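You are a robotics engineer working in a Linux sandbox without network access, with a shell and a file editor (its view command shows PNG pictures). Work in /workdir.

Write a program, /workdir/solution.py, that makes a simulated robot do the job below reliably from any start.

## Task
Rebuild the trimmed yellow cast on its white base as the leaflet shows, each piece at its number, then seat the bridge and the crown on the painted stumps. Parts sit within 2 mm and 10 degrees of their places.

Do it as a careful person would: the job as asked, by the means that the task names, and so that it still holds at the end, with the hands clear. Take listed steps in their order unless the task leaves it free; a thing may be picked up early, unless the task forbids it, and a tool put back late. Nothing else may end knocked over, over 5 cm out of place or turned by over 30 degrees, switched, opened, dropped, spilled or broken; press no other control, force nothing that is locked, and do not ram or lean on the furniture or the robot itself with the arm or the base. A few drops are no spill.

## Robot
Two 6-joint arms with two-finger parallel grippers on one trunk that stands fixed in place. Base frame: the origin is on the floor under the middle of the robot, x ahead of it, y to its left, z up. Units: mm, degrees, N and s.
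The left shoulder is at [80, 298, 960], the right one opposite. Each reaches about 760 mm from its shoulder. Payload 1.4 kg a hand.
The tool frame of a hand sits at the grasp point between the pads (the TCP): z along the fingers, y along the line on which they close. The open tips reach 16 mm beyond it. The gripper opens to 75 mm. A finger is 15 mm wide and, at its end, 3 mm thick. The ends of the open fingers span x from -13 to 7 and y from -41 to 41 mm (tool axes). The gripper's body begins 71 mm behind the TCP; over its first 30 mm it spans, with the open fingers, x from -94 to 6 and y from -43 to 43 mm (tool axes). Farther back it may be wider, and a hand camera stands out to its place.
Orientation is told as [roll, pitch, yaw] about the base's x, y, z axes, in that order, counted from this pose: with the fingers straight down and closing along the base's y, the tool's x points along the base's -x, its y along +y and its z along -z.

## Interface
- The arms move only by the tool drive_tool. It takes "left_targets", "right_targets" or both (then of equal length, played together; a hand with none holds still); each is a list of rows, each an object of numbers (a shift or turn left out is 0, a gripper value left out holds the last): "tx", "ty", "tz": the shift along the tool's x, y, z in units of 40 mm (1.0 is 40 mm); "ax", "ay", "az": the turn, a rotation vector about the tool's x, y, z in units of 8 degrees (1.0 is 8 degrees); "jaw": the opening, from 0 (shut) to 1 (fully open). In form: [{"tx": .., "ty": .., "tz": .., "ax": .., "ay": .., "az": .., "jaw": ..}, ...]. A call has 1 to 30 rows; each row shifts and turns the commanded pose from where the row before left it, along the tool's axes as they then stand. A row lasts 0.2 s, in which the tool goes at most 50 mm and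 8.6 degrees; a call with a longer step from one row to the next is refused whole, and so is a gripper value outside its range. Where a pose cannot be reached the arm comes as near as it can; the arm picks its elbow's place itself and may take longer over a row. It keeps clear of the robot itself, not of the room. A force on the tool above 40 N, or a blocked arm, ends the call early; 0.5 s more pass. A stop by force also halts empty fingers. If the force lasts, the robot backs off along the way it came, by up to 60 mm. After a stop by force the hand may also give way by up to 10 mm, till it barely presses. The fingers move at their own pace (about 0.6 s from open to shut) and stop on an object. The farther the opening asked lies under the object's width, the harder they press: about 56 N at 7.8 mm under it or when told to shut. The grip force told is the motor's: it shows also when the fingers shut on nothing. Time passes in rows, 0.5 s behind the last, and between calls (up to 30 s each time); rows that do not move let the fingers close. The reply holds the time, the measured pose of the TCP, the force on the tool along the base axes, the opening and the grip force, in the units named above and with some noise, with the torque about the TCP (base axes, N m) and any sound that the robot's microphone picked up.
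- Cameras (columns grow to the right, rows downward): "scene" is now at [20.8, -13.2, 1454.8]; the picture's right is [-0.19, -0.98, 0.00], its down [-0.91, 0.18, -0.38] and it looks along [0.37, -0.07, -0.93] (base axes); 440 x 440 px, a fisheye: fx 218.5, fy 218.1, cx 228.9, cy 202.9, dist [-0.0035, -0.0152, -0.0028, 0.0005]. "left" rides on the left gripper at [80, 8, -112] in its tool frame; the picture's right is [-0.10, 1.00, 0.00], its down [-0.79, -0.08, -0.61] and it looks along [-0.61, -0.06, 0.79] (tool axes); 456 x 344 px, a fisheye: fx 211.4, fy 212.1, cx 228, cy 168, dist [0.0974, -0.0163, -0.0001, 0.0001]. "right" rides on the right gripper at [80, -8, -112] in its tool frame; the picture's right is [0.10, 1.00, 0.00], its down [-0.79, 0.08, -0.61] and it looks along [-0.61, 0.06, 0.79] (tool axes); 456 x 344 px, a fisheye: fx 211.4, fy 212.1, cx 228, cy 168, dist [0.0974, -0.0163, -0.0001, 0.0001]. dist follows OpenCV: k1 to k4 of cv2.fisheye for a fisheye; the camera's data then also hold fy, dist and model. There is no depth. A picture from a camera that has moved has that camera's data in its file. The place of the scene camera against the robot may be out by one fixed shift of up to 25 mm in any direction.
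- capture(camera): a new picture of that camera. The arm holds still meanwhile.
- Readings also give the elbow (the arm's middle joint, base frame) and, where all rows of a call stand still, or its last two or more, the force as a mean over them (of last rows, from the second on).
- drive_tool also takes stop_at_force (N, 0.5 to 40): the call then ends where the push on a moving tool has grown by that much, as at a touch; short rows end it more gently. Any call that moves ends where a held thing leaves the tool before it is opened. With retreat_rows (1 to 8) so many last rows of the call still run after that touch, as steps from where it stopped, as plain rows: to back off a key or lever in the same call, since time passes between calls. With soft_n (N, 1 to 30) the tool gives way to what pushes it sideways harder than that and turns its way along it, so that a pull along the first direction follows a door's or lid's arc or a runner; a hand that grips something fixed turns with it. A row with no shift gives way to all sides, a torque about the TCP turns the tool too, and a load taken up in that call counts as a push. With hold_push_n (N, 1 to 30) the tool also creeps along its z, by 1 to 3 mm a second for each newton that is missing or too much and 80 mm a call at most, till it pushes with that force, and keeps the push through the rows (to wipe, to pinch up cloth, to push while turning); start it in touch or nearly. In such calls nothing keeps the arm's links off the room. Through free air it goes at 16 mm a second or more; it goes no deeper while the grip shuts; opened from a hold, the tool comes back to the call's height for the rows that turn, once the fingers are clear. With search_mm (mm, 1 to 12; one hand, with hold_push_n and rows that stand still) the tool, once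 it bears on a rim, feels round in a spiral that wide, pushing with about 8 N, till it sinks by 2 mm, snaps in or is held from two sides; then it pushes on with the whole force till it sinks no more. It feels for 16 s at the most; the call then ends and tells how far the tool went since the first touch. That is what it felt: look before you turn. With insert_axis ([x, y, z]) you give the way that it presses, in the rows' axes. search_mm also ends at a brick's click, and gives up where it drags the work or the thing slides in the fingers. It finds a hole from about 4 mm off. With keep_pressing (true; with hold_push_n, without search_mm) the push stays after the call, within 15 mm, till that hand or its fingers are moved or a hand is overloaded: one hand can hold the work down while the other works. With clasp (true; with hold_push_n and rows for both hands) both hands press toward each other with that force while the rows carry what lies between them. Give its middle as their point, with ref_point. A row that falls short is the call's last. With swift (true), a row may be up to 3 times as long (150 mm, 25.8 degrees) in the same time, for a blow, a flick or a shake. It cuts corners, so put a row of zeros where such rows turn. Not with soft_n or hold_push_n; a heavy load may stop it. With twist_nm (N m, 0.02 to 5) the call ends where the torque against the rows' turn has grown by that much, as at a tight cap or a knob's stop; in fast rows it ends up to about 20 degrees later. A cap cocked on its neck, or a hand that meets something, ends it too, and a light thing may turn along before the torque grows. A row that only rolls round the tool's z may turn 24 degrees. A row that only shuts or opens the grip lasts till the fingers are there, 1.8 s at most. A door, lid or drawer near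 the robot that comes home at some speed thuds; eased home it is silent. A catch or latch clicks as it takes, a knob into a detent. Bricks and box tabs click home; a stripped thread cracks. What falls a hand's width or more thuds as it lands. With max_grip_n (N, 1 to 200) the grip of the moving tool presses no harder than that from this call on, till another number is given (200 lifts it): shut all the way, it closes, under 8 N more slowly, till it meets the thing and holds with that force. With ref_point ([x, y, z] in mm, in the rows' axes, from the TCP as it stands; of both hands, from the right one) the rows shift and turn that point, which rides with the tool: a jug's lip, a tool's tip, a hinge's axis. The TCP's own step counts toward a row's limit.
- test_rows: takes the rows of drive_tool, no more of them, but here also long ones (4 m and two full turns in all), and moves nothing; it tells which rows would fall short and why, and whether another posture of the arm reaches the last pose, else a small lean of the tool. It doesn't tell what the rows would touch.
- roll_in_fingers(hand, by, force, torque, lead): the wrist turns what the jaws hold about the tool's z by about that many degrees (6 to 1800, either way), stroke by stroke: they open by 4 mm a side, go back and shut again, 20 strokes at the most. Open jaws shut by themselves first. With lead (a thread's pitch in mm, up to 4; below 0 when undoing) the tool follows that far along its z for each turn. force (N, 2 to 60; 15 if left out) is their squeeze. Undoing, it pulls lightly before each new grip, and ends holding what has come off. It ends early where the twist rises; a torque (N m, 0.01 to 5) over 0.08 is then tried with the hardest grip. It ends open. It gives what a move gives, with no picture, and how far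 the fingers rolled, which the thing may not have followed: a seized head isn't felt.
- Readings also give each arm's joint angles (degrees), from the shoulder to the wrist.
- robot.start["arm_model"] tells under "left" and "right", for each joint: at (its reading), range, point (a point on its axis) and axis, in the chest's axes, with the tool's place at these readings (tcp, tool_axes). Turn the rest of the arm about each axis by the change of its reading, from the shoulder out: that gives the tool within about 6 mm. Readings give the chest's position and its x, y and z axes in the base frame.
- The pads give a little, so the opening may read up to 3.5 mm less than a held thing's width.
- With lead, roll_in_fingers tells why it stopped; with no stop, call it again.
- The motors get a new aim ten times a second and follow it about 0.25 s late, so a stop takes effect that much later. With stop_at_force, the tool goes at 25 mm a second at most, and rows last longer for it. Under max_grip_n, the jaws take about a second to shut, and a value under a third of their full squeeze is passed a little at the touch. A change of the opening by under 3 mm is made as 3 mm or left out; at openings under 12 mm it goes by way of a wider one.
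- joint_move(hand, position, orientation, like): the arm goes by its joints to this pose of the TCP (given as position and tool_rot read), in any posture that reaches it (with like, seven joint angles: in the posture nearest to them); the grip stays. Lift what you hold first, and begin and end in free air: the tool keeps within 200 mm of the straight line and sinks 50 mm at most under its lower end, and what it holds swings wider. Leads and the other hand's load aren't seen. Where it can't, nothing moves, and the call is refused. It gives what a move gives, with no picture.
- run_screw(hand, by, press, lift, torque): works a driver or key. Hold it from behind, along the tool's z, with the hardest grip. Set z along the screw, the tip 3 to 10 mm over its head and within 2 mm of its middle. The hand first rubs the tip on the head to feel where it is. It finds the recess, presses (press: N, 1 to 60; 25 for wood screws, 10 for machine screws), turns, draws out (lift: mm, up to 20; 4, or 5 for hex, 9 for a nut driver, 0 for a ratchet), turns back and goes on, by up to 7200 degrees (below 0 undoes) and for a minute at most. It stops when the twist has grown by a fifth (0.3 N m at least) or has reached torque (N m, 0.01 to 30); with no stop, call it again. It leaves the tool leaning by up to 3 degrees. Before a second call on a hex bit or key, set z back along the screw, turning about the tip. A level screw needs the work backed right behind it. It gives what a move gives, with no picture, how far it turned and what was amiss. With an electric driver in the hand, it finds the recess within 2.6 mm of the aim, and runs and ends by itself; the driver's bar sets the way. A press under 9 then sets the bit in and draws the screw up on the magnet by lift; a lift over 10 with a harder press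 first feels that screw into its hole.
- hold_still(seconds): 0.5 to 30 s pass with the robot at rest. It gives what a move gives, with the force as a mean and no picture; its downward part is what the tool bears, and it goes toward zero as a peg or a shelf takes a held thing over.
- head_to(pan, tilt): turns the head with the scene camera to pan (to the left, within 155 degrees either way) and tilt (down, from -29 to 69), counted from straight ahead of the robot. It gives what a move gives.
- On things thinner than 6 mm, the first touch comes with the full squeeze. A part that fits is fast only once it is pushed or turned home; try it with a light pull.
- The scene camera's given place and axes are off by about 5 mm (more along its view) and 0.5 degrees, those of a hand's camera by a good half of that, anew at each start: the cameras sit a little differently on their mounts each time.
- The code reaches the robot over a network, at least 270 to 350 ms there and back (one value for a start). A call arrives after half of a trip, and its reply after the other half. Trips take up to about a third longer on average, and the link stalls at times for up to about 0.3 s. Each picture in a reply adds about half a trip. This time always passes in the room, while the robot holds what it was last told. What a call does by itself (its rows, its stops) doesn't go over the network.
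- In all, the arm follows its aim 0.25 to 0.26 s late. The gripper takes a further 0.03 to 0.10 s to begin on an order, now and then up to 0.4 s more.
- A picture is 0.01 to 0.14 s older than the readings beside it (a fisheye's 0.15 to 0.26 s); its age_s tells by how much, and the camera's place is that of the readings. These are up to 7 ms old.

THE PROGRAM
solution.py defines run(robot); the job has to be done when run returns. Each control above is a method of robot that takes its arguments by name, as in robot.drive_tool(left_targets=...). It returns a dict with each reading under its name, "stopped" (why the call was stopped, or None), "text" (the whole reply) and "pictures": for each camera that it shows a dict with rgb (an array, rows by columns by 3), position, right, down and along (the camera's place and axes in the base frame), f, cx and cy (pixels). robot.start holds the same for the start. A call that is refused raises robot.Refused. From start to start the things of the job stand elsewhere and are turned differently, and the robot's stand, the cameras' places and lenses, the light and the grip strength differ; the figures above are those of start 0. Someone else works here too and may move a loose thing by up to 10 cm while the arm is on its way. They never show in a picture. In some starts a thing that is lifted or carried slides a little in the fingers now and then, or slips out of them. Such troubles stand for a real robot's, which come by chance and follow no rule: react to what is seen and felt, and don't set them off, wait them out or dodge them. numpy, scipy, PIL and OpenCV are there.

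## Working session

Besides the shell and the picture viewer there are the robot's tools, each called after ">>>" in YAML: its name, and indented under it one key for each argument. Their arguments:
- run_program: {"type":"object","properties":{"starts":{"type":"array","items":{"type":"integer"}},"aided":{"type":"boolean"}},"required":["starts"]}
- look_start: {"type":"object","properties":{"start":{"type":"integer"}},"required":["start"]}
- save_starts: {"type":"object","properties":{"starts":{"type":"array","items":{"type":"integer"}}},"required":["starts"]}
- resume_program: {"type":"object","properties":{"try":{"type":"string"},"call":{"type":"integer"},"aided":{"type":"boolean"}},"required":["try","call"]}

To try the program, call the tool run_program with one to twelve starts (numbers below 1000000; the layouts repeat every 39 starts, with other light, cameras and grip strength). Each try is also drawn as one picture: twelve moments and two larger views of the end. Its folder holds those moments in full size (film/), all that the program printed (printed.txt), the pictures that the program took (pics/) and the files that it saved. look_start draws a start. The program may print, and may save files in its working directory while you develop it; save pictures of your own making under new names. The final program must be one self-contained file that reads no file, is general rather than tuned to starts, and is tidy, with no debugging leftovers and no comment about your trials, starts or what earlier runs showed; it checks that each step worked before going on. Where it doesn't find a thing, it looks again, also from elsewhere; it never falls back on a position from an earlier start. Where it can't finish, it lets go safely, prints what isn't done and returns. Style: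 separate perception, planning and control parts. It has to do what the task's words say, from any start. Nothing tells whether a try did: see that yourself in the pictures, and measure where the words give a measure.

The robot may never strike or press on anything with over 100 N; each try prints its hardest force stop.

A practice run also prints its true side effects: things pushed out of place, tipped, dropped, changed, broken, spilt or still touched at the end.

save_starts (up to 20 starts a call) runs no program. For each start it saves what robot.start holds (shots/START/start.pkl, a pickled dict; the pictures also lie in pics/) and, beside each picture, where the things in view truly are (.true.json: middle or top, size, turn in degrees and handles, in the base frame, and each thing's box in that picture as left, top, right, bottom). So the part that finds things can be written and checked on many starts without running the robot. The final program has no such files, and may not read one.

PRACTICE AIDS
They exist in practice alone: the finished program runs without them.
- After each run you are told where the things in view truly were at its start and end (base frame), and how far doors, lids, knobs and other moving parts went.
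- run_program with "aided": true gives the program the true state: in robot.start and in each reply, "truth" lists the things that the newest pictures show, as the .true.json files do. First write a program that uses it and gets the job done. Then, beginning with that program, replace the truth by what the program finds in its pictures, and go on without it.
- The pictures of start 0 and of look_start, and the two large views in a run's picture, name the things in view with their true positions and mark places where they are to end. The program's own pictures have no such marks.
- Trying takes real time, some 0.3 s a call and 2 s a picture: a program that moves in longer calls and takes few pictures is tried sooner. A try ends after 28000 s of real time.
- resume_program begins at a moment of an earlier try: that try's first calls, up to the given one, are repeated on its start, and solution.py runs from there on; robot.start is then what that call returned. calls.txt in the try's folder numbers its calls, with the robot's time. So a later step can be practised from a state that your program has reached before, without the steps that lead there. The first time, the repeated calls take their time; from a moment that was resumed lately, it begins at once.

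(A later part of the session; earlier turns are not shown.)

```bash
cd /workdir; cat src/00_geometry.py src/10_kinematics.py src/20_models.py
```

```text
import itertools
from dataclasses import dataclass, field

import cv2
import numpy as np
from scipy import ndimage
from scipy.optimize import least_squares
from scipy.spatial import ConvexHull
from scipy.spatial.transform import Rotation


# ======================================================================================
# Geometry. A pose is a 4 x 4 matrix; lengths are in mm.
# ======================================================================================

def make_pose(axes=None, origin=(0, 0, 0)):
    pose = np.eye(4)
    if axes is not None:
        pose[:3, :3] = axes
    pose[:3, 3] = origin
    return pose


def shift(x, y, z):
    return make_pose(None, (x, y, z))


def turn(axis, degrees):
    return make_pose(Rotation.from_euler(axis, degrees, degrees=True).as_matrix())


def inverse(pose):
    return make_pose(pose[:3, :3].T, -pose[:3, :3].T @ pose[:3, 3])


def apply(pose, points):
    return np.asarray(points, float) @ pose[:3, :3].T + pose[:3, 3]


def from_twist(twist):
    """The pose with that shift (mm) and rotation vector (radians)."""
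    return make_pose(cv2.Rodrigues(np.array(twist[3:], float))[0], twist[:3])


def to_twist(pose):
    return np.r_[pose[:3, 3], Rotation.from_matrix(pose[:3, :3]).as_rotvec()]


def between(a, b, fraction):
    return a @ from_twist(to_twist(inverse(a) @ b) * fraction)


def separation(a, b):
    """The distance (mm) and the angle (degrees) between two poses."""
    twist = to_twist(inverse(a) @ b)
    return np.linalg.norm(twist[:3]), np.degrees(np.linalg.norm(twist[3:]))


def unit(vectors):
    vectors = np.asarray(vectors, float)
    return vectors / (np.linalg.norm(vectors, axis=-1, keepdims=True) + 1e-12)


def heading(pose):
    return np.degrees(np.arctan2(pose[1, 0], pose[0, 0]))


def lean(pose):
    """The angle between a pose's z axis and the vertical, in degrees."""
    return np.degrees(np.arccos(np.clip(pose[2, 2], -1, 1)))


class Shape:
    """A rigid thing: a union of convex parts, with points sampled along its edges.

    parts are (points, material); marks are (outline, normal, material), for the patches
    that lie in a face, with their outline running anticlockwise about the normal.
    """

    def __init__(self, parts, marks=(), spacing=0.9):
        self.parts = [np.asarray(points, float) for points, _ in parts]
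        self.materials = [material for _, material in parts]
        self.marks = [(np.asarray(o, float), np.asarray(n, float), m) for o, n, m in marks]
        self.corners = np.vstack(self.parts + [outline for outline, _, _ in self.marks])
        self.planes, self.spheres, edges, first = [], [], [], 0
        for points, material in zip(self.parts, self.materials):
            hull = ConvexHull(points)
            self.planes.append(np.unique(hull.equations.round(5), axis=0))
            middle = (points.min(0) + points.max(0)) / 2
            self.spheres.append((middle, np.linalg.norm(points - middle, axis=1).max()))
            for face, (triangle, others) in enumerate(zip(hull.simplices, hull.neighbors)):
                for k, other in enumerate(others):
                    n1, n2 = hull.equations[face, :3], hull.equations[other, :3]
                    if other > face and n1 @ n2 < 0.9995:
                        i, j = np.delete(triangle, k) + first
                        edges.append((i, j, n1, n2, material, len(self.planes) - 1))
            first += len(points)
        for outline, normal, material in self.marks:
            for k in range(len(outline)):
                edges.append((first + k, first + (k + 1) % len(outline), normal, normal, material, -1))
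            first += len(outline)
        self._sample(edges, spacing)

    def _sample(self, edges, spacing):
        rows = []
        for i, j, *rest in edges:
            length = np.linalg.norm(self.corners[j] - self.corners[i])
            count = max(1, round(length / spacing))
            rows += [(i, j, (k + 0.5) / count, length / count, *rest) for k in range(count)]
        i, j, fraction, length, n1, n2, material, part = map(np.array, zip(*rows))
        points = self.corners[i] + fraction[:, None] * (self.corners[j] - self.corners[i])
        keep = np.ones(len(points), bool)
        for index, planes in enumerate(self.planes):
            buried = ((points + 0.03 * unit(n1 + n2)) @ planes[:, :3].T + planes[:, 3]).max(1) < 0
            keep &= ~buried | (part == index) | (part < 0)
        self.ends, self.fraction = np.c_[i, j][keep], fraction[keep]
        self.points, self.length = points[keep], length[keep]
        self.tangent = unit(self.corners[j] - self.corners[i])[keep]
        self.to_corner = (np.minimum(fraction, 1 - fraction)
                          * np.linalg.norm(self.corners[j] - self.corners[i], axis=1))[keep]
        self.n1, self.n2, self.material, self.part = n1[keep], n2[keep], material[keep], part[keep]

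    def cast(self, origin, directions):
        """For unit rays in the shape's frame: the distance to the first part met, and that part."""
        nearest = np.full(len(directions), np.inf)
        which = np.full(len(directions), -1)
        for index, (planes, (middle, radius)) in enumerate(zip(self.planes, self.spheres)):
            offset = middle - origin
            near = np.flatnonzero(offset @ offset - (directions @ offset) ** 2 < radius ** 2)
            if not len(near):
                continue
            slope = directions[near] @ planes[:, :3].T
            crossing = -(planes[:, :3] @ origin + planes[:, 3]) / np.where(slope == 0, 1e-12, slope)
            enter = np.where(slope < 0, crossing, -np.inf).max(1)
            leave = np.where(slope >= 0, crossing, np.inf).min(1)
            hit = (enter < leave) & (enter > 0) & (enter < nearest[near])
            nearest[near[hit]], which[near[hit]] = enter[hit], index
        return nearest, which


# ======================================================================================
# The arms: six joints, in degrees, from the shoulder out.
# ======================================================================================

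FINGERS_DOWN = make_pose(np.diag([-1.0, 1.0, -1.0]))


def rotations(axis, radians):
    """A stack of rotation matrices about the x (0), y (1) or z (2) axis."""
    i, j = (axis + 1) % 3, (axis + 2) % 3
    stack = np.zeros(np.shape(radians) + (3, 3))
    stack[..., axis, axis] = 1
    stack[..., i, i] = stack[..., j, j] = np.cos(radians)
    stack[..., j, i] = np.sin(radians)
    stack[..., i, j] = -stack[..., j, i]
    return stack


class Kinematics:
    UPPER_ARM, FOREARM, ELBOW_OFFSET, WRIST, SHOULDER_OFFSET = 264.0, 245.0, 60.0, 74.0, 20.0
    WRIST_TO_TOOL = np.array([44.0, 0.0, 166.3])
    LOW = np.array([-140.0, -80.0, 22.0, -85.0, 6.0, -115.0])
    HIGH = np.array([165.0, 112.0, 170.0, 85.0, 174.0, 115.0])

    def __init__(self, hand):
        self.side = 1.0 if hand == "right" else -1.0
        self.root = np.array([60.0, -300.0 * self.side, 960.0])

    def chain(self, joints):
        """The shoulder, the elbow, the forearm's end, the wrist and the tool's pose."""
        q = np.radians(np.moveaxis(np.asarray(joints, float), -1, 0))
        swing = rotations(2, self.side * q[0])
        fore = q[1] + q[2] - np.pi / 2
        hand = swing @ rotations(1, fore + q[3] - np.pi / 2)
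        shoulder = self.root + swing @ [self.SHOULDER_OFFSET, 0, 0]
        elbow = shoulder + swing @ rotations(1, q[1]) @ [0, 0, self.UPPER_ARM]
        end = elbow + swing @ rotations(1, fore) @ [self.FOREARM, 0, self.ELBOW_OFFSET]
        wrist = end + hand @ [0, 0, -self.WRIST]
        pose = np.zeros(wrist.shape[:-1] + (4, 4))
        pose[..., :3, :3] = (hand @ rotations(0, -self.side * (q[4] - np.pi / 2))
                             @ rotations(2, -self.side * q[5]) @ FINGERS_DOWN[:3, :3])
        pose[..., :3, 3] = wrist + pose[..., :3, :3] @ self.WRIST_TO_TOOL
        pose[..., 3, 3] = 1
        return shoulder, elbow, end, wrist, pose

    def forward(self, joints):
        return self.chain(joints)[-1]

    def solve(self, poses):
        """The joints for tool poses; out of reach, the elbow's angle is under its limit."""
        axes = poses[..., :3, :3]
        wrist = poses[..., :3, 3] - axes @ self.WRIST_TO_TOOL - self.root
        swing = np.arctan2(wrist[..., 1], wrist[..., 0])
        local = rotations(2, -swing) @ axes @ FINGERS_DOWN[:3, :3]
        pitch = np.arctan2(local[..., 0, 2], local[..., 2, 2])
        roll = -np.arcsin(np.clip(local[..., 1, 2], -1, 1))
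        spin = np.arctan2(local[..., 1, 0], local[..., 1, 1])
        out = np.hypot(wrist[..., 0], wrist[..., 1]) - self.SHOULDER_OFFSET + self.WRIST * np.sin(pitch)
        up = wrist[..., 2] + self.WRIST * np.cos(pitch)
        upper, fore = self.UPPER_ARM, np.hypot(self.FOREARM, self.ELBOW_OFFSET)
        bend = np.arccos(np.clip((out ** 2 + up ** 2 - upper ** 2 - fore ** 2) / (2 * upper * fore), -1, 1))
        lift = np.arctan2(out, up) - np.arctan2(fore * np.sin(bend), upper + fore * np.cos(bend))
        elbow = bend + np.arctan2(self.ELBOW_OFFSET, self.FOREARM)
        return np.degrees(np.stack([self.side * swing, lift, elbow, pitch - lift - elbow + np.pi,
                                    np.pi / 2 - self.side * roll, -self.side * spin], -1))

    def margin(self, joints):
        """How many degrees the tightest joint has left."""
        return np.minimum(joints - self.LOW, self.HIGH - joints).min(-1)

    def jacobian(self, joints, tool_point=(0, 0, 0)):
        """The shift (mm) of a point of the tool and its turn (degrees) for a degree of each joint."""
        poses = self.forward(joints + np.vstack([np.zeros(6), 0.01 * np.eye(6)]))
        points = poses[:, :3, :3] @ np.asarray(tool_point, float) + poses[:, :3, 3]
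        turns = Rotation.from_matrix(poses[1:, :3, :3] @ poses[0, :3, :3].T).as_rotvec(degrees=True)
        return np.c_[points[1:] - points[0], turns].T / 0.01


# ======================================================================================
# The things of the job, as shapes.
# ======================================================================================

BENCH = 740.0
BASE_HEIGHT = 54.0

# In the base's frame the top face is at z = 0 and the front teeth are toward -y.
BASE_OUTLINE = [(12.01, -40.81), (30.22, -30.70), (41.23, -8.66), (41.24, 23.52), (30.16, 35.65)]
# Sockets 1 to 7: x, y, the angle of the outward direction, and the outer and inner widths.
SOCKETS = [(-25.49, 12.54, 185.4, 5.35, 3.68), (-23.89, 2.18, 193.5, 5.35, 3.68), (-21.04, -6.49, 203.1, 5.35, 3.68),
           (-11.57, -19.51, 234.6, 9.34, 5.75), (14.63, -16.95, 316.2, 9.34, 5.75), (23.99, 2.22, 346.5, 5.35, 3.68),
           (25.60, 12.55, 354.6, 5.35, 3.68)]
SOCKET_LENGTH = 8.03
BASE_DIGITS = [(-37.2, 11.3), (-35.3, -0.5), (-31.6, -10.9), (-18.2, -28.9), (23.0, -24.9), (35.2, -0.4), (37.2, 12.3)]


def prism(outline, bottom, top):
    return [(x, y, z) for z in (bottom, top) for x, y in outline]


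def box(low, high):
    return np.array(list(itertools.product(*zip(low, high))), float)


def ring(radius, count=16):
    angles = np.arange(count) * 2 * np.pi / count
    return radius * np.c_[np.cos(angles), np.sin(angles)]


def socket_pose(index):
    """A socket's mouth in the base's frame: its -y points out of the arch."""
    x, y, outward, _, _ = SOCKETS[index]
    return shift(x, y, 0) @ turn("z", outward + 90)


def base_shape():
    outline = BASE_OUTLINE + [(-x, y) for x, y in BASE_OUTLINE[::-1]]
    half, holes = SOCKET_LENGTH / 2, []
    for index, (_, _, _, outer, inner) in enumerate(SOCKETS):
        mouth = [(-outer / 2, -half, 0), (outer / 2, -half, 0), (inner / 2, half, 0), (-inner / 2, half, 0)]
        holes.append((apply(socket_pose(index), mouth), (0, 0, 1), "dark"))
    return Shape([(prism(outline, -13, 0), "white"), (prism(ring(49), -16, -12), "hidden")], holes, spacing=1.3)


BASE = base_shape()

# The leaflet's frame is on the bench under the middle of its lower edge, with y toward its back.
LEAFLET_WIDTH, LEAFLET_LENGTH, LEAFLET_LEAN, LEAFLET_DEPTH = 420.0, 297.0, 30.0, 193.0
LEAFLET_FACE = shift(0, 0, 7.5) @ turn("x", -LEAFLET_LEAN)
LEAFLET = Shape([(apply(LEAFLET_FACE, box((-LEAFLET_WIDTH / 2, 0, 0), (LEAFLET_WIDTH / 2, 1, LEAFLET_LENGTH))), "white")], spacing=6)

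# The hand, in its tool frame.
CAMERA_AXES = np.array([[-0.0978, 0.9952, 0.0], [-0.7864, -0.0773, -0.6127], [-0.6098, -0.0599, 0.7903]]).T
FULL_OPENING = 75.0


def camera_mount(hand):
    mirror = np.diag([1.0, 1.0 if hand == "left" else -1.0, 1.0])
    axes = mirror @ CAMERA_AXES @ np.diag([mirror[1, 1], 1, 1])
    return make_pose(Rotation.from_matrix(axes).as_matrix(), mirror @ [80, 8, -112])
```

```bash
cd /workdir; cat src/30_tracking.py src/35_finding.py
```

```text
# ======================================================================================
# Perception: pictures, and the fit of a known shape to their edges.
# ======================================================================================

# Middle and spread of log(red / green) and log(blue / green), for each kind of surface.
CHROMA = {
    "yellow": ((0.11, -0.74), (0.15, 0.30)),
    "white": ((0.01, -0.02), (0.09, 0.11)),
    "bench": ((-0.20, -0.10), (0.10, 0.11)),
    "wood": ((0.21, -0.25), (0.09, 0.11)),
    "red": ((1.00, -0.20), (0.55, 0.30)),
    "green": ((-0.80, -0.50), (0.42, 0.28)),
    "blue": ((-0.50, 0.55), (0.35, 0.35)),
}


def likeness(rgb, material):
    """How far colours look like that surface, from 0 to 1."""
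    middle, spread = CHROMA[material]
    rgb = np.maximum(rgb, 0) + 4
    off = ((np.log(rgb[..., 0] / rgb[..., 1]) - middle[0]) / spread[0]) ** 2 \
        + ((np.log(rgb[..., 2] / rgb[..., 1]) - middle[1]) / spread[1]) ** 2
    return np.clip((rgb.max(-1) - 20) / 16, 0, 1) / (1 + (off / 1.2) ** 2)


class Picture:
    """A fisheye picture and the pose of its camera."""

    def __init__(self, data, white=(1, 1, 1)):
        self.rgb = np.asarray(data["rgb"], np.float32) / np.float32(white)
        self.focal = np.array([data["f"], data["fy"]])
        self.centre = np.array([data["cx"], data["cy"]])
        self.distortion = list(data["dist"])[::-1] + [1.0]
        axes = np.array([data["right"], data["down"], data["along"]]).T
        self.camera = make_pose(Rotation.from_matrix(axes).as_matrix(), data["position"])
        self.joints = None
        self.opening = None
        self._maps = {}

    def pixels(self, points):
        """Where points of the camera's frame show."""
        across = np.hypot(points[..., 0], points[..., 1]) + 1e-9
        angle = np.minimum(np.arctan2(across, points[..., 2]), 1.7)
        scale = angle * np.polyval(self.distortion, angle ** 2) / across
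        return points[..., :2] * scale[..., None] * self.focal + self.centre

    def rays(self, pixels):
        """The unit rays through pixels, in the camera's frame."""
        plane = (np.asarray(pixels, float) - self.centre) / self.focal
        radius = angle = np.hypot(plane[..., 0], plane[..., 1]) + 1e-9
        for _ in range(6):
            angle = radius / np.polyval(self.distortion, angle ** 2)
        return np.concatenate([plane * (np.sin(angle) / radius)[..., None], np.cos(angle)[..., None]], -1)

    def project(self, points):
        return self.pixels(apply(inverse(self.camera), points))

    def on_level(self, pixels, height):
        """Where the rays through pixels meet a level plane."""
        rays = self.rays(pixels) @ self.camera[:3, :3].T
        return self.camera[:3, 3] + rays * (height - self.camera[2, 3]) / np.minimum(rays[..., 2:], -1e-6)

    def covers(self, pixels, border=3):
        size = np.array(self.rgb.shape[1::-1])
        return (((pixels >= border) & (pixels <= size - 1 - border)).all(-1)
                & (np.linalg.norm(pixels - self.centre, axis=-1) < 228 - border))

    def sample(self, pixels, image=None, interpolation=cv2.INTER_LINEAR):
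        image = self.rgb if image is None else image
        grid = np.asarray(pixels, np.float32).reshape(-1, pixels.shape[-2], 2)
        values = cv2.remap(image, grid, None, interpolation)
        return values.reshape(pixels.shape[:-1] + image.shape[2:])

    def map_of(self, material):
        if material not in self._maps:
            self._maps[material] = likeness(cv2.GaussianBlur(self.rgb, (0, 0), 0.6), material).astype(np.float32)
        return self._maps[material]


def nudged(pose, change):
    """The pose shifted, and turned about its own origin, along the axes of its parent frame."""
    return make_pose(from_twist(change)[:3, :3] @ pose[:3, :3], pose[:3, 3] + change[:3])


def change_between(a, b):
    return np.r_[b[:3, 3] - a[:3, 3], Rotation.from_matrix(b[:3, :3] @ a[:3, :3].T).as_rotvec()]


def information(shifts, turns):
    """The information matrix of independent spreads in mm and in degrees."""
    return np.diag(np.r_[np.broadcast_to(shifts, 3), np.radians(np.broadcast_to(turns, 3))] ** -2.0)


@dataclass
class View:
    """A picture, with its camera and the bodies that may hide things, in the frame of a fit."""
    picture: Picture
    camera: np.ndarray
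    others: list = field(default_factory=list)
    steadiness: np.ndarray = field(default_factory=lambda: information(1e-3, 1e-3))

    def meets(self, bodies, pixels):
        """The distance to the first of the bodies along each pixel's ray, its material and part."""
        rays = self.picture.rays(pixels) @ self.camera[:3, :3].T
        nearest = np.full(len(rays), np.inf)
        material, part = np.full(len(rays), "", "U8"), np.full(len(rays), -1)
        for index, (shape, pose) in enumerate(bodies):
            distance, which = shape.cast(apply(inverse(pose), self.camera[:3, 3]), rays @ pose[:3, :3])
            nearer = distance < nearest
            nearest[nearer] = distance[nearer]
            material[nearer] = np.array(shape.materials)[which[nearer]]
            part[nearer] = which[nearer] if index == 0 else -1
        return nearest, material, part


class Edges:
    """The edges that a view shows within some pixels of those of a shape at a guessed pose."""

    STEP, PEAKS, NOISE, CLUTTER = 0.5, 3, 0.3, 0.06

    def __init__(self, view, shape, pose, reach):
        self.view, self.shape = view, shape
        self._choose(pose)
        self.offsets = np.zeros((len(self.index), self.PEAKS))
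        self.scores = np.zeros((len(self.index), self.PEAKS))
        if len(self.index):
            self._measure(reach)

    def _pixels(self, pose, points):
        return self.view.picture.pixels(apply(inverse(self.view.camera) @ pose, points))

    def _choose(self, pose):
        """Keeps the outline, the sharp creases and the marks, as far as nothing hides them."""
        shape, picture = self.shape, self.view.picture
        sight = apply(inverse(pose), self.view.camera[:3, 3]) - shape.points
        facing = np.stack([(normal * unit(sight)).sum(1) for normal in (shape.n1, shape.n2)])
        outline = (facing[0] > 0) != (facing[1] > 0)
        mark = (shape.part < 0) & (facing[0] > 0.15)
        crease = (facing.min(0) > 0.15) & ((shape.n1 * shape.n2).sum(1) < 0.85)
        index = np.flatnonzero((outline | mark | crease) & (shape.material != "hidden"))
        points, tangent = shape.points[index], shape.tangent[index]
        distance = np.linalg.norm(sight[index], axis=1)
        pixels = self._pixels(pose, points)
        along = (self._pixels(pose, points + 0.1 * tangent) - pixels) / 0.1
        outward = np.where(mark[index, None], np.cross(tangent, shape.n1[index]), (shape.n1 + shape.n2)[index])
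        normal = unit(along)[:, ::-1] * [1, -1]
        normal *= np.sign(((self._pixels(pose, points + 0.1 * outward) - pixels) * normal).sum(1))[:, None]
        bodies = [(shape, pose)] + self.view.others
        probes = np.vstack([pixels - 0.5 * normal, pixels + 1.2 * normal])
        depth, material, part = (np.split(a, 2) for a in self.view.meets(bodies, probes))
        own = np.where(mark[index], part[0], shape.part[index])
        hidden = [(depth[k] < distance - 1.5) & ((part[k] != own) | (part[k] < 0)) for k in (0, 1)]
        scale = np.linalg.norm(along, axis=1)
        keep = ~hidden[0] & ~hidden[1] & picture.covers(pixels)
        keep &= outline[index] | (shape.to_corner[index] * scale > 0.8)
        self.index, self.pixels, self.normal = index[keep], pixels[keep], normal[keep]
        self.material, self.behind = shape.material[self.index], material[1][keep]
        self.faint = self.material == self.behind
        self.weight = np.minimum(shape.length[self.index] * scale[keep] / 2, 1) * np.where(self.faint, 0.5, 1)

    def _measure(self, reach):
        """Finds the steps in colour across each edge, and rates them by the colours on their sides."""
        steps = np.arange(-reach - 2, reach + 2.01, self.STEP)
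        lines = self.pixels[:, None] + steps[:, None] * self.normal[:, None]
        side = 0.7 * self.normal[:, None, ::-1] * [1, -1]
        profile = sum(self.view.picture.sample(lines + k * side, interpolation=cv2.INTER_CUBIC) for k in (-1, 0, 1)) / 3
        slope = np.sqrt(((profile[:, 2:] - profile[:, :-2]) ** 2).mean(2))
        before, height, after = slope[:, 1:-3], slope[:, 2:-2], slope[:, 3:-1]
        inside, outside = profile[:, :-6], profile[:, 6:]
        contrast = height / (2.0 + 0.03 * profile[:, 3:-3].mean(2))
        score = (height > before) * (height >= after) * contrast ** 2 / (1 + contrast ** 2)
        for material in np.unique(self.material):
            rows = self.material == material
            if material in CHROMA:
                alike = likeness(outside[rows], material)
                score[rows] *= 0.08 + 0.92 * likeness(inside[rows], material)
                if material != "white":
                    score[rows] *= 1 - 0.8 * np.where(self.faint[rows, None], 1 - alike, alike)
                else:
                    brighter = inside[rows].mean(2) / (inside[rows].mean(2) + outside[rows].mean(2) + 1)
                    score[rows] *= np.clip(3 * brighter - 0.5, 0.1, 1)
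            else:
                score[rows] *= outside[rows].sum(2) > inside[rows].sum(2)
        offsets = steps[3:-3] + self.STEP * np.clip(0.5 * (before - after) / (before - 2 * height + after - 1e-6), -1, 1)
        best = np.argsort(-score * np.exp(-0.5 * (offsets / reach) ** 2), axis=1)[:, :self.PEAKS]
        self.offsets, self.scores = np.take_along_axis(offsets, best, 1), np.take_along_axis(score, best, 1)

    def misses(self, pose, tolerance):
        """For each edge point: how far it is from the picture's edge, and how surely that is its own."""
        moved = ((self._pixels(pose, self.shape.points[self.index]) - self.pixels) * self.normal).sum(1)
        gaps = self.offsets - moved[:, None]
        belief = self.scores * np.exp(-0.5 * (gaps / tolerance) ** 2)
        total = belief.sum(1)
        return (belief * gaps).sum(1) / (total + 1e-12), total / (total + self.CLUTTER), total

    def slopes(self, pose):
        """How each edge point moves across its edge as it shifts along the axes of the fit."""
        points = apply(pose, self.shape.points[self.index])
        probes = points + np.vstack([np.zeros(3), 0.01 * np.eye(3)])[:, None]
        pixels = self._pixels(np.eye(4), probes)
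        return ((pixels[1:] - pixels[0]) * self.normal).sum(2).T / 0.01, points - pose[:3, 3]

    def equations(self, pose, tolerance):
        gaps, sureness, _ = self.misses(pose, tolerance)
        slopes, arms = self.slopes(pose)
        jacobian = np.c_[slopes, np.cross(arms, slopes)]
        weighted = jacobian.T * self.weight * sureness / max(self.NOISE, 0.6 * tolerance) ** 2
        return weighted @ jacobian, weighted @ gaps

    def support(self, pose):
        """The length of the clear edges that were found, and of those that should show."""
        clear = self.weight * ~self.faint
        return clear @ np.minimum(self.misses(pose, 0.6)[2] / 0.4, 1), clear.sum()


@dataclass
class Fit:
    pose: np.ndarray
    information: np.ndarray
    support: float
    evidence: float
    poses: list


def fit_shape(shape, guess, prior, views, reaches=(5, 3, 2, 2), expected=None):
    """The pose at which the shape's edges lie on those of the views.

    prior is the information that the expected pose (by default the guess) carries. Each view
    may see the shape a little off the common pose, as far as its steadiness allows.
    """
    pose, expected = guess, guess if expected is None else expected
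    slack = np.zeros((len(views), 6))
    for reach in reaches:
        edges = [Edges(view, shape, nudged(pose, own), reach) for view, own in zip(views, slack)]
        for tolerance in np.maximum(reach * np.array([0.55, 0.4, 0.3, 0.22]), 0.45):
            total, pull, terms = prior.copy(), prior @ change_between(pose, expected), []
            for view, found, own in zip(views, edges, slack):
                hessian, gradient = found.equations(nudged(pose, own), tolerance)
                give = np.linalg.inv(hessian + view.steadiness)
                rest = give @ (gradient - view.steadiness @ own)
                total += hessian - hessian @ give @ hessian
                pull += gradient - hessian @ rest
                terms.append((rest, give @ hessian))
            step = np.linalg.solve(total, pull)
            pose = nudged(pose, step)
            slack += [rest - coupling @ step for rest, coupling in terms]
    poses = [nudged(pose, own) for own in slack]
    found, due = np.sum([e.support(own) for e, own in zip(edges, poses)], axis=0)
    return Fit(pose, total, found / (due + 1), found, poses)


# ======================================================================================
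# Perception: finding things without a close guess.
# ======================================================================================

def level_grid(middle, half, step, height):
    """Points on a level plane around a middle, indexed by x and y."""
    x, y = (np.arange(m - h, m + h + step / 2, step) for m, h in zip(middle[:2], np.broadcast_to(half, 2)))
    return np.dstack([*np.meshgrid(x, y, indexing="ij"), np.full((len(x), len(y)), float(height))])


def find_white_disc(picture, middle, half):
    """The likeliest middle of the base: a white disc that has bench or wood around it."""
    step = 2.5
    grid = level_grid(middle, np.add(half, 70), step, BENCH + BASE_HEIGHT - 8)
    pixels = picture.project(grid)
    white, yellow, bench, wood = (picture.sample(pixels, picture.map_of(m)) for m in ("white", "yellow", "bench", "wood"))
    white *= np.clip((picture.sample(pixels).mean(2) - 40) / 25, 0, 1)
    radius = step * np.hypot(*np.mgrid[-28:29, -28:29])
    disc, rim = (mask.astype(np.float32) / mask.sum() for mask in (radius < 46, (radius > 53) & (radius < 68)))
    inside = white + 0.5 * yellow - bench - wood
    score = cv2.filter2D(inside, -1, disc) + cv2.filter2D(bench + wood - 0.5 * white, -1, rim)
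    score = score[28:-28, 28:-28]
    best = np.unravel_index(score.argmax(), score.shape)
    return grid[28:-28, 28:-28][best] if score[best] > 0.45 else None


def track_base(view, guess, riders=(), reaches=(5, 3, 2, 2), spread=(10, 5)):
    """Fits the base in one view; riders are the shapes that sit on it, with their poses on it."""
    view = View(view.picture, view.camera, view.others + [(shape, guess @ pose) for shape, pose in riders])
    return fit_shape(BASE, guess, information(*spread), [view], reaches)


def find_base(view, middle, half, riders=()):
    """Seeks the white disc, then in it the block's outline and its dark sockets and numbers."""
    centre = find_white_disc(view.picture, middle, half)
    if centre is None:
        return None
    step, top = 1.25, BENCH + BASE_HEIGHT
    grid = level_grid(centre, 90, step, top)
    grey = np.log(view.picture.sample(view.picture.project(grid)).min(2) + 5)
    white = view.picture.sample(view.picture.project(grid), view.picture.map_of("white"))
    square = np.ones((9, 9), np.uint8)
    spots = np.minimum(cv2.morphologyEx(grey, cv2.MORPH_BLACKHAT, square), 0.6) * cv2.morphologyEx(white, cv2.MORPH_CLOSE, square)
    steps = np.minimum(np.hypot(*np.gradient(grey)), 0.12) * cv2.dilate(white, square[:3, :3]) / 0.2
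    spots, steps = (cv2.GaussianBlur(m, (0, 0), 1.3) - cv2.GaussianBlur(m, (0, 0), 5) for m in (spots, steps))
    dark = np.array([socket[:2] for socket in SOCKETS] + BASE_DIGITS)
    outline = BASE.points[(BASE.part == 0) & (BASE.points[:, 2] > -0.01), :2][::4]
    margin, rated = 42, []
    size = len(grid) - 2 * margin
    for angle, scale in itertools.product(range(0, 360, 5), (0.88, 0.94, 1.0, 1.06, 1.12)):
        score = 0
        for image, points in ((spots, dark), (steps, outline)):
            cells = np.round(points @ turn("z", angle)[:2, :2].T * scale / step).astype(int) + margin
            score = score + sum(image[i:i + size, j:j + size] for i, j in cells) / len(cells)
        i, j = np.unravel_index(score.argmax(), score.shape)
        eye = view.camera[:3, 3]
        rated.append((score[i, j], shift(*(eye + (grid[i + margin, j + margin] - eye) / scale)) @ turn("z", angle)))
    rated.sort(key=lambda item: -item[0])
    fits = [track_base(view, guess, riders, (7, 5, 3, 2, 2)) for _, guess in rated[:8]]
    best = max(fits, key=lambda fit: fit.support)
    return best if best.support > 0.75 and best.evidence > 40 else None


def find_leaflet(pictures, middle, half, angles):
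    """The pose at which the leaflet's outline is brightest inside against its outside."""
    across, up = np.linspace(-0.45, 0.45, 6) * LEAFLET_WIDTH, np.linspace(0.1, 0.9, 4) * LEAFLET_LENGTH
    rim = np.array([(x, 0, z) for x in across for z in (0, LEAFLET_LENGTH)]
                   + [(side * LEAFLET_WIDTH / 2, 0, z) for z in up for side in (-1, 1)])
    outward = np.array([(0, 0, side) for _ in across for side in (-1, 1)] + [(side, 0, 0) for _ in up for side in (-1, 1)])
    papers = [np.log(cv2.morphologyEx(p.rgb.min(2), cv2.MORPH_CLOSE, np.ones((3, 3))) + 30) for p in pictures]
    for step, band in ((12, 14), (4, 6), (1.5, 3)):
        places, best = level_grid(middle, half, step, BENCH).reshape(-1, 3), (-np.inf,)
        for angle in np.arange(angles[0], angles[1] + 0.1, step / 3):
            probes = [places[:, None] + apply(turn("z", angle) @ LEAFLET_FACE, rim + k * band * outward) for k in (-1, 1)]
            score = 0
            for picture, paper in zip(pictures, papers):
                inner, outer = (picture.project(points) for points in probes)
                contrast = np.clip(picture.sample(inner, paper) - picture.sample(outer, paper), -0.1, 0.3)
                score = score + (contrast * picture.covers(inner) * picture.covers(outer)).mean(1)
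            best = max(best, (score.max(), angle, tuple(places[score.argmax()])))
        score, angle, middle = best
        half, angles = 1.5 * step, (angle - step / 2, angle + step / 2)
    return shift(*middle) @ turn("z", angle) if score > 0.07 else None
```

```bash
cd /workdir; cat src/40_calibration.py src/50_room.py src/55_routes.py src/60_arm.py src/70_job.py
```

```text
# ======================================================================================
# Perception: what the arms' readings miss, learnt from their views of the base.
# ======================================================================================

class Calibration:
    """An arm's true tool and camera: offsets of its joints, of its camera's mount and of its height."""

    SPREAD = np.array([2, 0.6, 0.6, 3.5, 1.2, 3.5, 3, 3, 3, 0.35, 0.35, 0.35, 2])

    def __init__(self, hand):
        self.kinematics = Kinematics(hand)
        self.nominal_mount = camera_mount(hand)
        self.white = np.ones(3)
        self.take(np.zeros(len(self.SPREAD)))

    def take(self, values):
        self.values = values
        self.mount = nudged(self.nominal_mount, np.r_[values[6:9], np.radians(values[9:12])])
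        self.lift = shift(0, 0, values[12])

    def offsets(self, joints):
        """The fixed offsets, and the sag of the wrist under a tilted hand."""
        tilt = np.radians(joints[..., 1:4].sum(-1) - 180 + self.values[1:4].sum())
        sag = -0.5 * np.sin(tilt) - 0.12 * np.tanh(12 * tilt)
        return self.values[:6] + sag[..., None] * np.eye(6)[3]

    def tool(self, joints):
        return self.lift @ self.kinematics.forward(joints + self.offsets(joints))

    def camera(self, joints):
        return self.tool(joints) @ self.mount

    def joints_for(self, poses):
        joints = self.kinematics.solve(inverse(self.lift) @ poses)
        return joints - self.offsets(joints - self.values[:6])


class Sighting:
    """The base as one arm's camera saw it, in that camera's frame."""

    def __init__(self, calibration, picture, fit):
        self.calibration, self.joints = calibration, picture.joints
        self.base = inverse(picture.camera) @ fit.pose
        axes = np.kron(np.eye(2), picture.camera[:3, :3].T)
        covariance = axes @ np.linalg.inv(fit.information) @ axes.T + np.linalg.inv(information(0.35, 0.12))
        self.weight = np.linalg.cholesky(np.linalg.inv(covariance)).T


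def calibrate(sightings):
    """Fits the calibrations to sightings of the resting base. Returns its pose and each one's misfit."""
    calibrations = list({id(s.calibration): s.calibration for s in sightings}.values())
    first = sightings[0].calibration.camera(sightings[0].joints) @ sightings[0].base
    trust = np.ones(len(sightings))

    def base_pose(x):
        return shift(x[0], x[1], BENCH + BASE_HEIGHT) @ turn("z", x[2])

    def misses(x):
        for calibration, values in zip(calibrations, x[3:].reshape(len(calibrations), -1)):
            calibration.take(values)
        base = base_pose(x)
        return np.array([s.weight @ change_between(inverse(s.calibration.camera(s.joints)) @ base, s.base) for s in sightings])

    def residuals(x):
        return np.concatenate([(misses(x) * trust[:, None]).ravel()] + [c.values / c.SPREAD for c in calibrations])

    x = np.concatenate([[*first[:2, 3], heading(first)]] + [c.values for c in calibrations])
    for _ in range(4):
        x = least_squares(residuals, x, method="lm", xtol=1e-5).x
        misfit = np.linalg.norm(misses(x), axis=1)
        trust = 1 / np.sqrt(1 + (misfit / max(4, 1.5 * np.median(misfit))) ** 4)
    return base_pose(x), misfit


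# ======================================================================================
# Planning: what stands in the way.
# ======================================================================================

def box_surface(low, high, spacing):
    """Points all over the faces of a box."""
    axes = [np.linspace(a, b, max(2, int(np.ceil((b - a) / spacing)) + 1)) for a, b in zip(low, high)]
    points = np.array(list(itertools.product(*axes)))
    return points[(np.isclose(points, low) | np.isclose(points, high)).any(1)]


HAND_BODY = np.vstack([box_surface((-94, -45, -125), (6, 45, -71), 17), box_surface((-84, -40, -200), (-4, 40, -140), 40),
                       box_surface((62, -24, -132), (100, 24, -94), 16), box_surface((20, -12, -150), (50, 12, -125), 30)])


def finger_points(opening):
    return np.array([(x, side * (opening / 2 + y), z) for z, low, high, thick in FINGER_SECTIONS for side in (-1, 1)
                     for x in np.linspace(low, high, 4) for y in (0, thick)])


FINGER_SECTIONS = [(z, -9 - (16 - z) * 0.5, 7, 3 + (16 - z) * 0.3) for z in (16, 10, 3, -5, -15, -27, -41, -56)]


class Room:
    """The bench, the leaflet with the wall behind it, the base, the parts and the other clutter."""

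    CELL, CORNER, CELLS = 3.0, np.array([100.0, -540.0]), (270, 360)
    CLUTTER = 58.0

    def __init__(self):
        self.leaflet, self.leaflet_doubt = None, 40.0
        self.base = None
        self.parts = {}
        self.heights = self.wide_heights = np.full(self.CELLS, self.CLUTTER)

    def cells(self, points):
        index = np.clip(np.round((points[..., :2] - self.CORNER) / self.CELL).astype(int), 0, np.array(self.CELLS) - 1)
        return index[..., 0], index[..., 1]

    def from_leaflet(self, points):
        x, y, z = np.moveaxis(apply(inverse(self.leaflet), points), -1, 0)
        slope = np.radians(LEAFLET_LEAN)
        face = (z - 7.5) * np.sin(slope) - y * np.cos(slope)
        board = np.maximum.reduce([np.abs(x) - LEAFLET_WIDTH / 2, face, -y - 3, z - 7.5 - LEAFLET_LENGTH * np.cos(slope)])
        return np.minimum(board, LEAFLET_DEPTH - 20 - y) - self.leaflet_doubt

    def from_base(self, points):
        x, y, z = np.moveaxis(apply(inverse(self.base), points), -1, 0)
        return np.maximum(np.hypot(x, y) - 52, z)

    def distances(self, points, ignore=(), wide=False):
        """About how far each point is from everything but the ignored parts."""
        heights = self.wide_heights if wide else self.heights
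        distance = np.minimum.reduce([points[..., 2] - BENCH - heights[self.cells(points)],
                                      self.from_leaflet(points), self.from_base(points)])
        for name, (shape, pose) in self.parts.items():
            near = ((points - pose[:3, 3]) ** 2).sum(-1) < 50 ** 2
            if name not in ignore and near.any():
                local = apply(inverse(pose), points[near])
                inside = [(local @ planes[:, :3].T + planes[:, 3]).max(1) for planes in shape.planes]
                distance[near] = np.minimum(distance[near], np.min(inside, 0))
        return distance

    def clearance(self, poses, opening, ignore=(), load=None):
        """For tool poses: the room left to the hand's body, and to its fingers and their load."""
        fingers = finger_points(opening) if load is None else np.vstack([finger_points(opening), load])
        return [self.distances(points @ np.swapaxes(poses[..., :3, :3], -1, -2) + poses[..., None, :3, 3], ignore, wide).min(-1)
                for points, wide in ((HAND_BODY, True), (fingers, False))]


# ======================================================================================
# Planning: routes, and places to look from.
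# ======================================================================================

def upright_tool(yaw, pitch, roll=0.0):
    """A stack of tool poses at the origin, turned from fingers-down by angles in degrees."""
    yaw, pitch, roll = np.radians(np.broadcast_arrays(yaw, pitch, roll))
    poses = np.tile(np.eye(4), yaw.shape + (1, 1))
    poses[..., :3, :3] = rotations(2, yaw) @ rotations(1, pitch) @ rotations(0, roll) @ FINGERS_DOWN[:3, :3]
    return poses


def viewpoints(calibration, room, target, distances, aims, opening, slack=20.0):
    """The reachable, clear tool poses that show the target at those distances and aims.

    An aim is the angle from the tool's z toward the fingers, as seen from the camera.
    Returns their joints, and the cameras' places.
    """
    outward = np.degrees(np.arctan2(*(target - calibration.kinematics.root)[1::-1]))
    yaw, pitch, roll, distance, aim = (a.ravel() for a in np.meshgrid(
        outward + np.arange(-110, 111, 20), np.arange(-66, 13, 11), (-22, 0, 22), distances, np.radians(aims)))
    poses = upright_tool(yaw, pitch, roll)
    in_tool = calibration.mount[:3, 3] + distance[:, None] * np.c_[-np.sin(aim), 0 * aim, np.cos(aim)]
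    poses[:, :3, 3] = target - np.einsum("nij,nj->ni", poses[:, :3, :3], in_tool)
    joints = calibration.joints_for(poses)
    keep = calibration.kinematics.margin(joints) > 5
    poses, joints = poses[keep], joints[keep]
    keep = np.minimum(*room.clearance(poses, opening)) > slack
    return joints[keep], (poses[keep] @ calibration.mount)[:, :3, 3]


def route(calibration, room, start, goal, opening, load=None):
    """Waypoints of joints from start to goal that keep clear of the room, or None."""
    ends = calibration.tool(np.array([start, goal]))
    needed = min(15.0, np.min(room.clearance(ends, opening, load=load)) - 1.0)

    def raised(pose, rise, back):
        away = -room.leaflet[:3, 1] * back + [0, 0, rise]
        for drawn_in in (0, 25, 50, 90):
            joints = calibration.joints_for(shift(*(away - drawn_in * unit((pose[:3, 3] - calibration.kinematics.root) * [1, 1, 0]))) @ pose)
            if calibration.kinematics.margin(joints) > 0:
                break
        return joints

    lifts = [(0, 0), (40, 0), (80, 20), (130, 60), (60, 80), (190, 120)]
    for first, last in sorted(itertools.product(lifts, lifts), key=lambda pair: np.sum(pair)):
        corners = [start, raised(ends[0], *first), raised(ends[1], *last), goal]
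        path = np.vstack([np.linspace(a, b, int(np.abs(b - a).max() / 2) + 2) for a, b in zip(corners, corners[1:])])
        if calibration.kinematics.margin(path).min() < min(0, calibration.kinematics.margin(start)):
            continue
        poses = calibration.tool(path)
        from_ends = np.linalg.norm(poses[:, None, :3, 3] - ends[:, :3, 3], axis=2).min(1)
        if (np.minimum(*room.clearance(poses, opening, load=load)) > np.minimum(needed + 0.2 * from_ends, 22)).all():
            return np.array(corners[1:])
    return None


# ======================================================================================
# Control: one arm.
# ======================================================================================

class Arm:
    """Moves an arm along paths of joint readings, making up for the friction in its joints."""

    LAG = np.array([0.30, 0.72, 0.62, 0.55, 0.42, 0.40])
    SAG = np.array([0.0, 0.12, 0.08, -0.03, 0.0, 0.0])
    PLAY = np.array([-0.20, -0.05, -0.01, -0.03, -0.08, -0.05])
    LEAST_STEP = np.array([0.18, 0.35, 0.40, 0.40, 0.32, 0.22])
    SCATTER = np.array([0.11, 0.17, 0.22, 0.17, 0.14, 0.12])

    def __init__(self, robot, hand):
        self.robot, self.hand = robot, hand
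        self.calibration = Calibration(hand)
        self.kinematics = self.calibration.kinematics
        self.jaw = 1.0
        self._read(robot.start)
        self.command = self.kinematics.forward(self.joints)

    def _read(self, reply):
        axes = Rotation.from_euler("xyz", reply[self.hand + "_tool_rot"], degrees=True).as_matrix()
        self.joints = self.kinematics.solve(make_pose(axes @ FINGERS_DOWN[:3, :3], reply[self.hand + "_position"]))
        self.opening = reply[self.hand + "_width"]
        self.reply = reply

    def _with_play(self, joints):
        return joints + self.PLAY * np.tanh((self.kinematics.solve(self.command) - joints) / 0.2)

    @property
    def tool(self):
        return self.calibration.tool(self._with_play(self.joints))

    def reset_command(self):
        """Makes the commanded pose known again, by commanding the pose that is read."""
        self.command = self.kinematics.forward(self.joints - self.SAG)
        angles = Rotation.from_matrix(self.command[:3, :3] @ FINGERS_DOWN[:3, :3]).as_euler("xyz", degrees=True)
        self._read(self.robot.joint_move(hand=self.hand, position=self.command[:3, 3].tolist(), orientation=angles.tolist()))

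    def look(self):
        picture = Picture(self.robot.capture(camera=self.hand)["pictures"][self.hand], self.calibration.white)
        self.joints = self.kinematics.solve(picture.camera @ inverse(self.calibration.nominal_mount))
        picture.joints, picture.opening = self._with_play(self.joints), self.opening
        picture.camera = self.calibration.camera(picture.joints)
        return picture

    def send(self, commands, **options):
        """Plays commanded joints, a row each. Returns why it was stopped, if it was."""
        poses = self.kinematics.forward(np.asarray(commands))
        for first in range(0, len(poses), 30):
            rows = []
            for pose in poses[first:first + 30]:
                twist = to_twist(inverse(self.command) @ pose)
                steps = np.r_[twist[:3] / 40, np.degrees(twist[3:]) / 8].tolist()
                rows.append(dict(zip(("tx", "ty", "tz", "ax", "ay", "az"), steps), jaw=self.jaw))
                self.command = pose
            self._read(self.robot.drive_tool(**{self.hand + "_targets": rows}, **options))
            if self.reply["stopped"]:
                self.command = self.kinematics.forward(self.joints)
                return self.reply["stopped"]
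        return None

    def follow(self, path, rest=1, **options):
        """Leads each joint by its lag along the path, and leaves it unloaded at the end."""
        path = np.vstack([self.joints, path])
        steps = np.diff(path, axis=0)
        share = np.abs(steps).max(1, keepdims=True) / (np.abs(steps).max(1).sum() + 1e-9)
        lead = self.LAG * np.tanh((steps / (share + 1e-9) / 0.2) ** 3)
        commands = list(path[1:] + lead - self.SAG)
        return self.send(commands + commands[-1:] + [path[-1] - self.SAG] * rest, **options)

    def paced(self, waypoints, speed):
        """Rows along straight stretches of joints, starting and ending gently; speed is in mm a row."""
        corners = np.vstack([self.joints, waypoints])
        fine = np.vstack([np.linspace(a, b, 12, endpoint=False) for a, b in zip(corners, corners[1:])] + [corners[-1:]])
        poses = self.kinematics.forward(fine)
        moves = np.linalg.norm(np.diff(poses[:, :3, 3], axis=0), axis=1)
        turns = Rotation.from_matrix(poses[1:, :3, :3] @ poses[:-1, :3, :3].transpose(0, 2, 1)).magnitude()
        way = np.r_[0, np.cumsum(np.maximum(moves / speed, np.degrees(turns) / min(6.0, speed / 3)) + 1e-9)]
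        count = int(np.ceil(way[-1])) + 2
        pace = np.minimum(1, np.minimum(np.arange(1, count + 1), np.arange(count, 0, -1)) / 3)
        marks = np.cumsum(pace) / pace.sum() * way[-1]
        return np.array([np.interp(marks, way, column) for column in fine.T]).T

    def line_to(self, pose):
        return self.calibration.joints_for(np.array([between(self.tool, pose, f) for f in np.linspace(0, 1, 7)[1:]]))

    def glide(self, waypoints, speed=38, rest=1):
        return self.follow(self.paced(np.atleast_2d(waypoints), speed), rest)

    def slide(self, pose, speed=12):
        return self.glide(self.line_to(pose), speed)

    def set_fingers(self, opening, **options):
        self.jaw = float(np.clip(opening / FULL_OPENING, 0, 1))
        return self.send([self.kinematics.solve(self.command)] * 2, **options)

    def nudge(self, change, point, weights):
        """One small step toward a shift (mm) and turn (degrees) of a point of the tool.

        A joint either sticks or slips by some tenths of a degree, so only those move that help.
        """
        jacobian = weights @ self.kinematics.jacobian(self.joints + self.calibration.offsets(self.joints), point)
        wanted, best = weights @ change, (np.inf,)
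        for moving in itertools.product((False, True), repeat=6):
            moving = np.array(moving)
            step = np.zeros(6)
            step[moving] = np.linalg.solve(jacobian[:, moving].T @ jacobian[:, moving] + 0.05 * np.eye(moving.sum()),
                                           jacobian[:, moving].T @ wanted)
            step = np.sign(step) * np.maximum(np.abs(step), self.LEAST_STEP)
            cost = ((wanted - jacobian @ step) ** 2).sum() + 0.4 * ((jacobian * self.SCATTER * moving) ** 2).sum()
            if cost < best[0] and moving.any():
                best = (cost, step)
        goal = self.joints + best[1] - self.SAG
        return self.send([goal + np.sign(best[1]) * self.LAG] * 2 + [goal])


# ======================================================================================
# The job.
# ======================================================================================

class Trouble(Exception):
    """A step that did not work."""


class Workplace:
    """The two arms and what is known of the bench."""

    PARKED = {"left": shift(215, 320, 1010) @ FINGERS_DOWN, "right": shift(215, -340, 1010) @ FINGERS_DOWN}

    def __init__(self, robot):
        self.robot = robot
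        self.arms = [Arm(robot, hand) for hand in ("left", "right")]
        self.room = Room()
        self.active = None

    def travel(self, arm, goal, load=None):
        if self.active not in (None, arm):
            self.park(self.active)
        self.active = arm
        waypoints = route(arm.calibration, self.room, arm.joints, goal, arm.jaw * FULL_OPENING, load)
        if waypoints is None:
            raise Trouble("no clear way for the %s arm" % arm.hand)
        if arm.glide(waypoints, rest=2):
            raise Trouble("the %s arm was stopped" % arm.hand)

    def park(self, arm):
        self.travel(arm, arm.kinematics.solve(self.PARKED[arm.hand]))
        self.active = None

    def overview(self):
        """Parks the arms, and finds the base and the leaflet roughly with the head's camera."""
        for arm in self.arms:
            arm.reset_command()
            arm.jaw = 0.0
            arm.glide(arm.line_to(self.PARKED[arm.hand]))
        for pan, tilt in ((0, 58), (20, 50), (-20, 66)):
            self.robot.head_to(pan=pan, tilt=tilt)
            picture = Picture(self.robot.capture(camera="scene")["pictures"]["scene"])
            centre = find_white_disc(picture, (500, 0), (300, 400))
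            if centre is not None:
                self.room.base = shift(*centre[:2], BENCH + BASE_HEIGHT)
                self.room.leaflet = find_leaflet([picture], centre, 300, (-90, 90))
            if self.room.leaflet is not None:
                return picture
        raise Trouble("the base or the leaflet is not to be seen")

    def calibrate(self):
        """Shows each arm the base from postures that are as unlike as can be."""
        sightings, pictures = [], []
        for arm in self.arms:
            seen = []
            for _ in range(12):
                target = self.room.base[:3, 3]
                joints, cameras = viewpoints(arm.calibration, self.room, target, (115, 150) if seen else (190,), (10, 16), 0,
                                             15 if len(seen) > 1 else 35)
                steep = unit(cameras - target)[:, 2]
                joints = joints[steep > 0.6]
                if seen:
                    unlike = np.linalg.norm((joints[:, None] - np.array(seen)) * [2, 1, 1, 1.5, 1.5, 1], axis=2).min(1)
                    goal = joints[unlike.argmax()]
                else:
                    goal = joints[np.argsort(np.abs(joints[:, 4:] - [90, 0]).sum(1) - 100 * steep[steep > 0.6])[len(pictures) % 3]]
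                self.travel(arm, goal)
                picture = arm.look()
                pictures.append((arm, picture))
                fit = find_base(View(picture, picture.camera), target, 25 if seen else 60)
                if fit is None:
                    seen += [goal] * bool(seen)
                    continue
                seen.append(goal)
                sightings.append(Sighting(arm.calibration, picture, fit))
                self.room.base, misfit = calibrate(sightings)
                if sum(s.calibration is arm.calibration for s, m in zip(sightings, misfit) if m < 7) >= 7:
                    break
            else:
                raise Trouble("the %s camera does not see the base well" % arm.hand)
        for arm, picture in pictures:
            picture.camera = arm.calibration.camera(picture.joints)
        self.room.leaflet = find_leaflet([p for _, p in pictures], self.room.leaflet[:3, 3], 60,
                                         (heading(self.room.leaflet) - 8, heading(self.room.leaflet) + 8))
        self.room.leaflet_doubt = 5.0
        self.misfit, self.pictures = misfit, pictures
```

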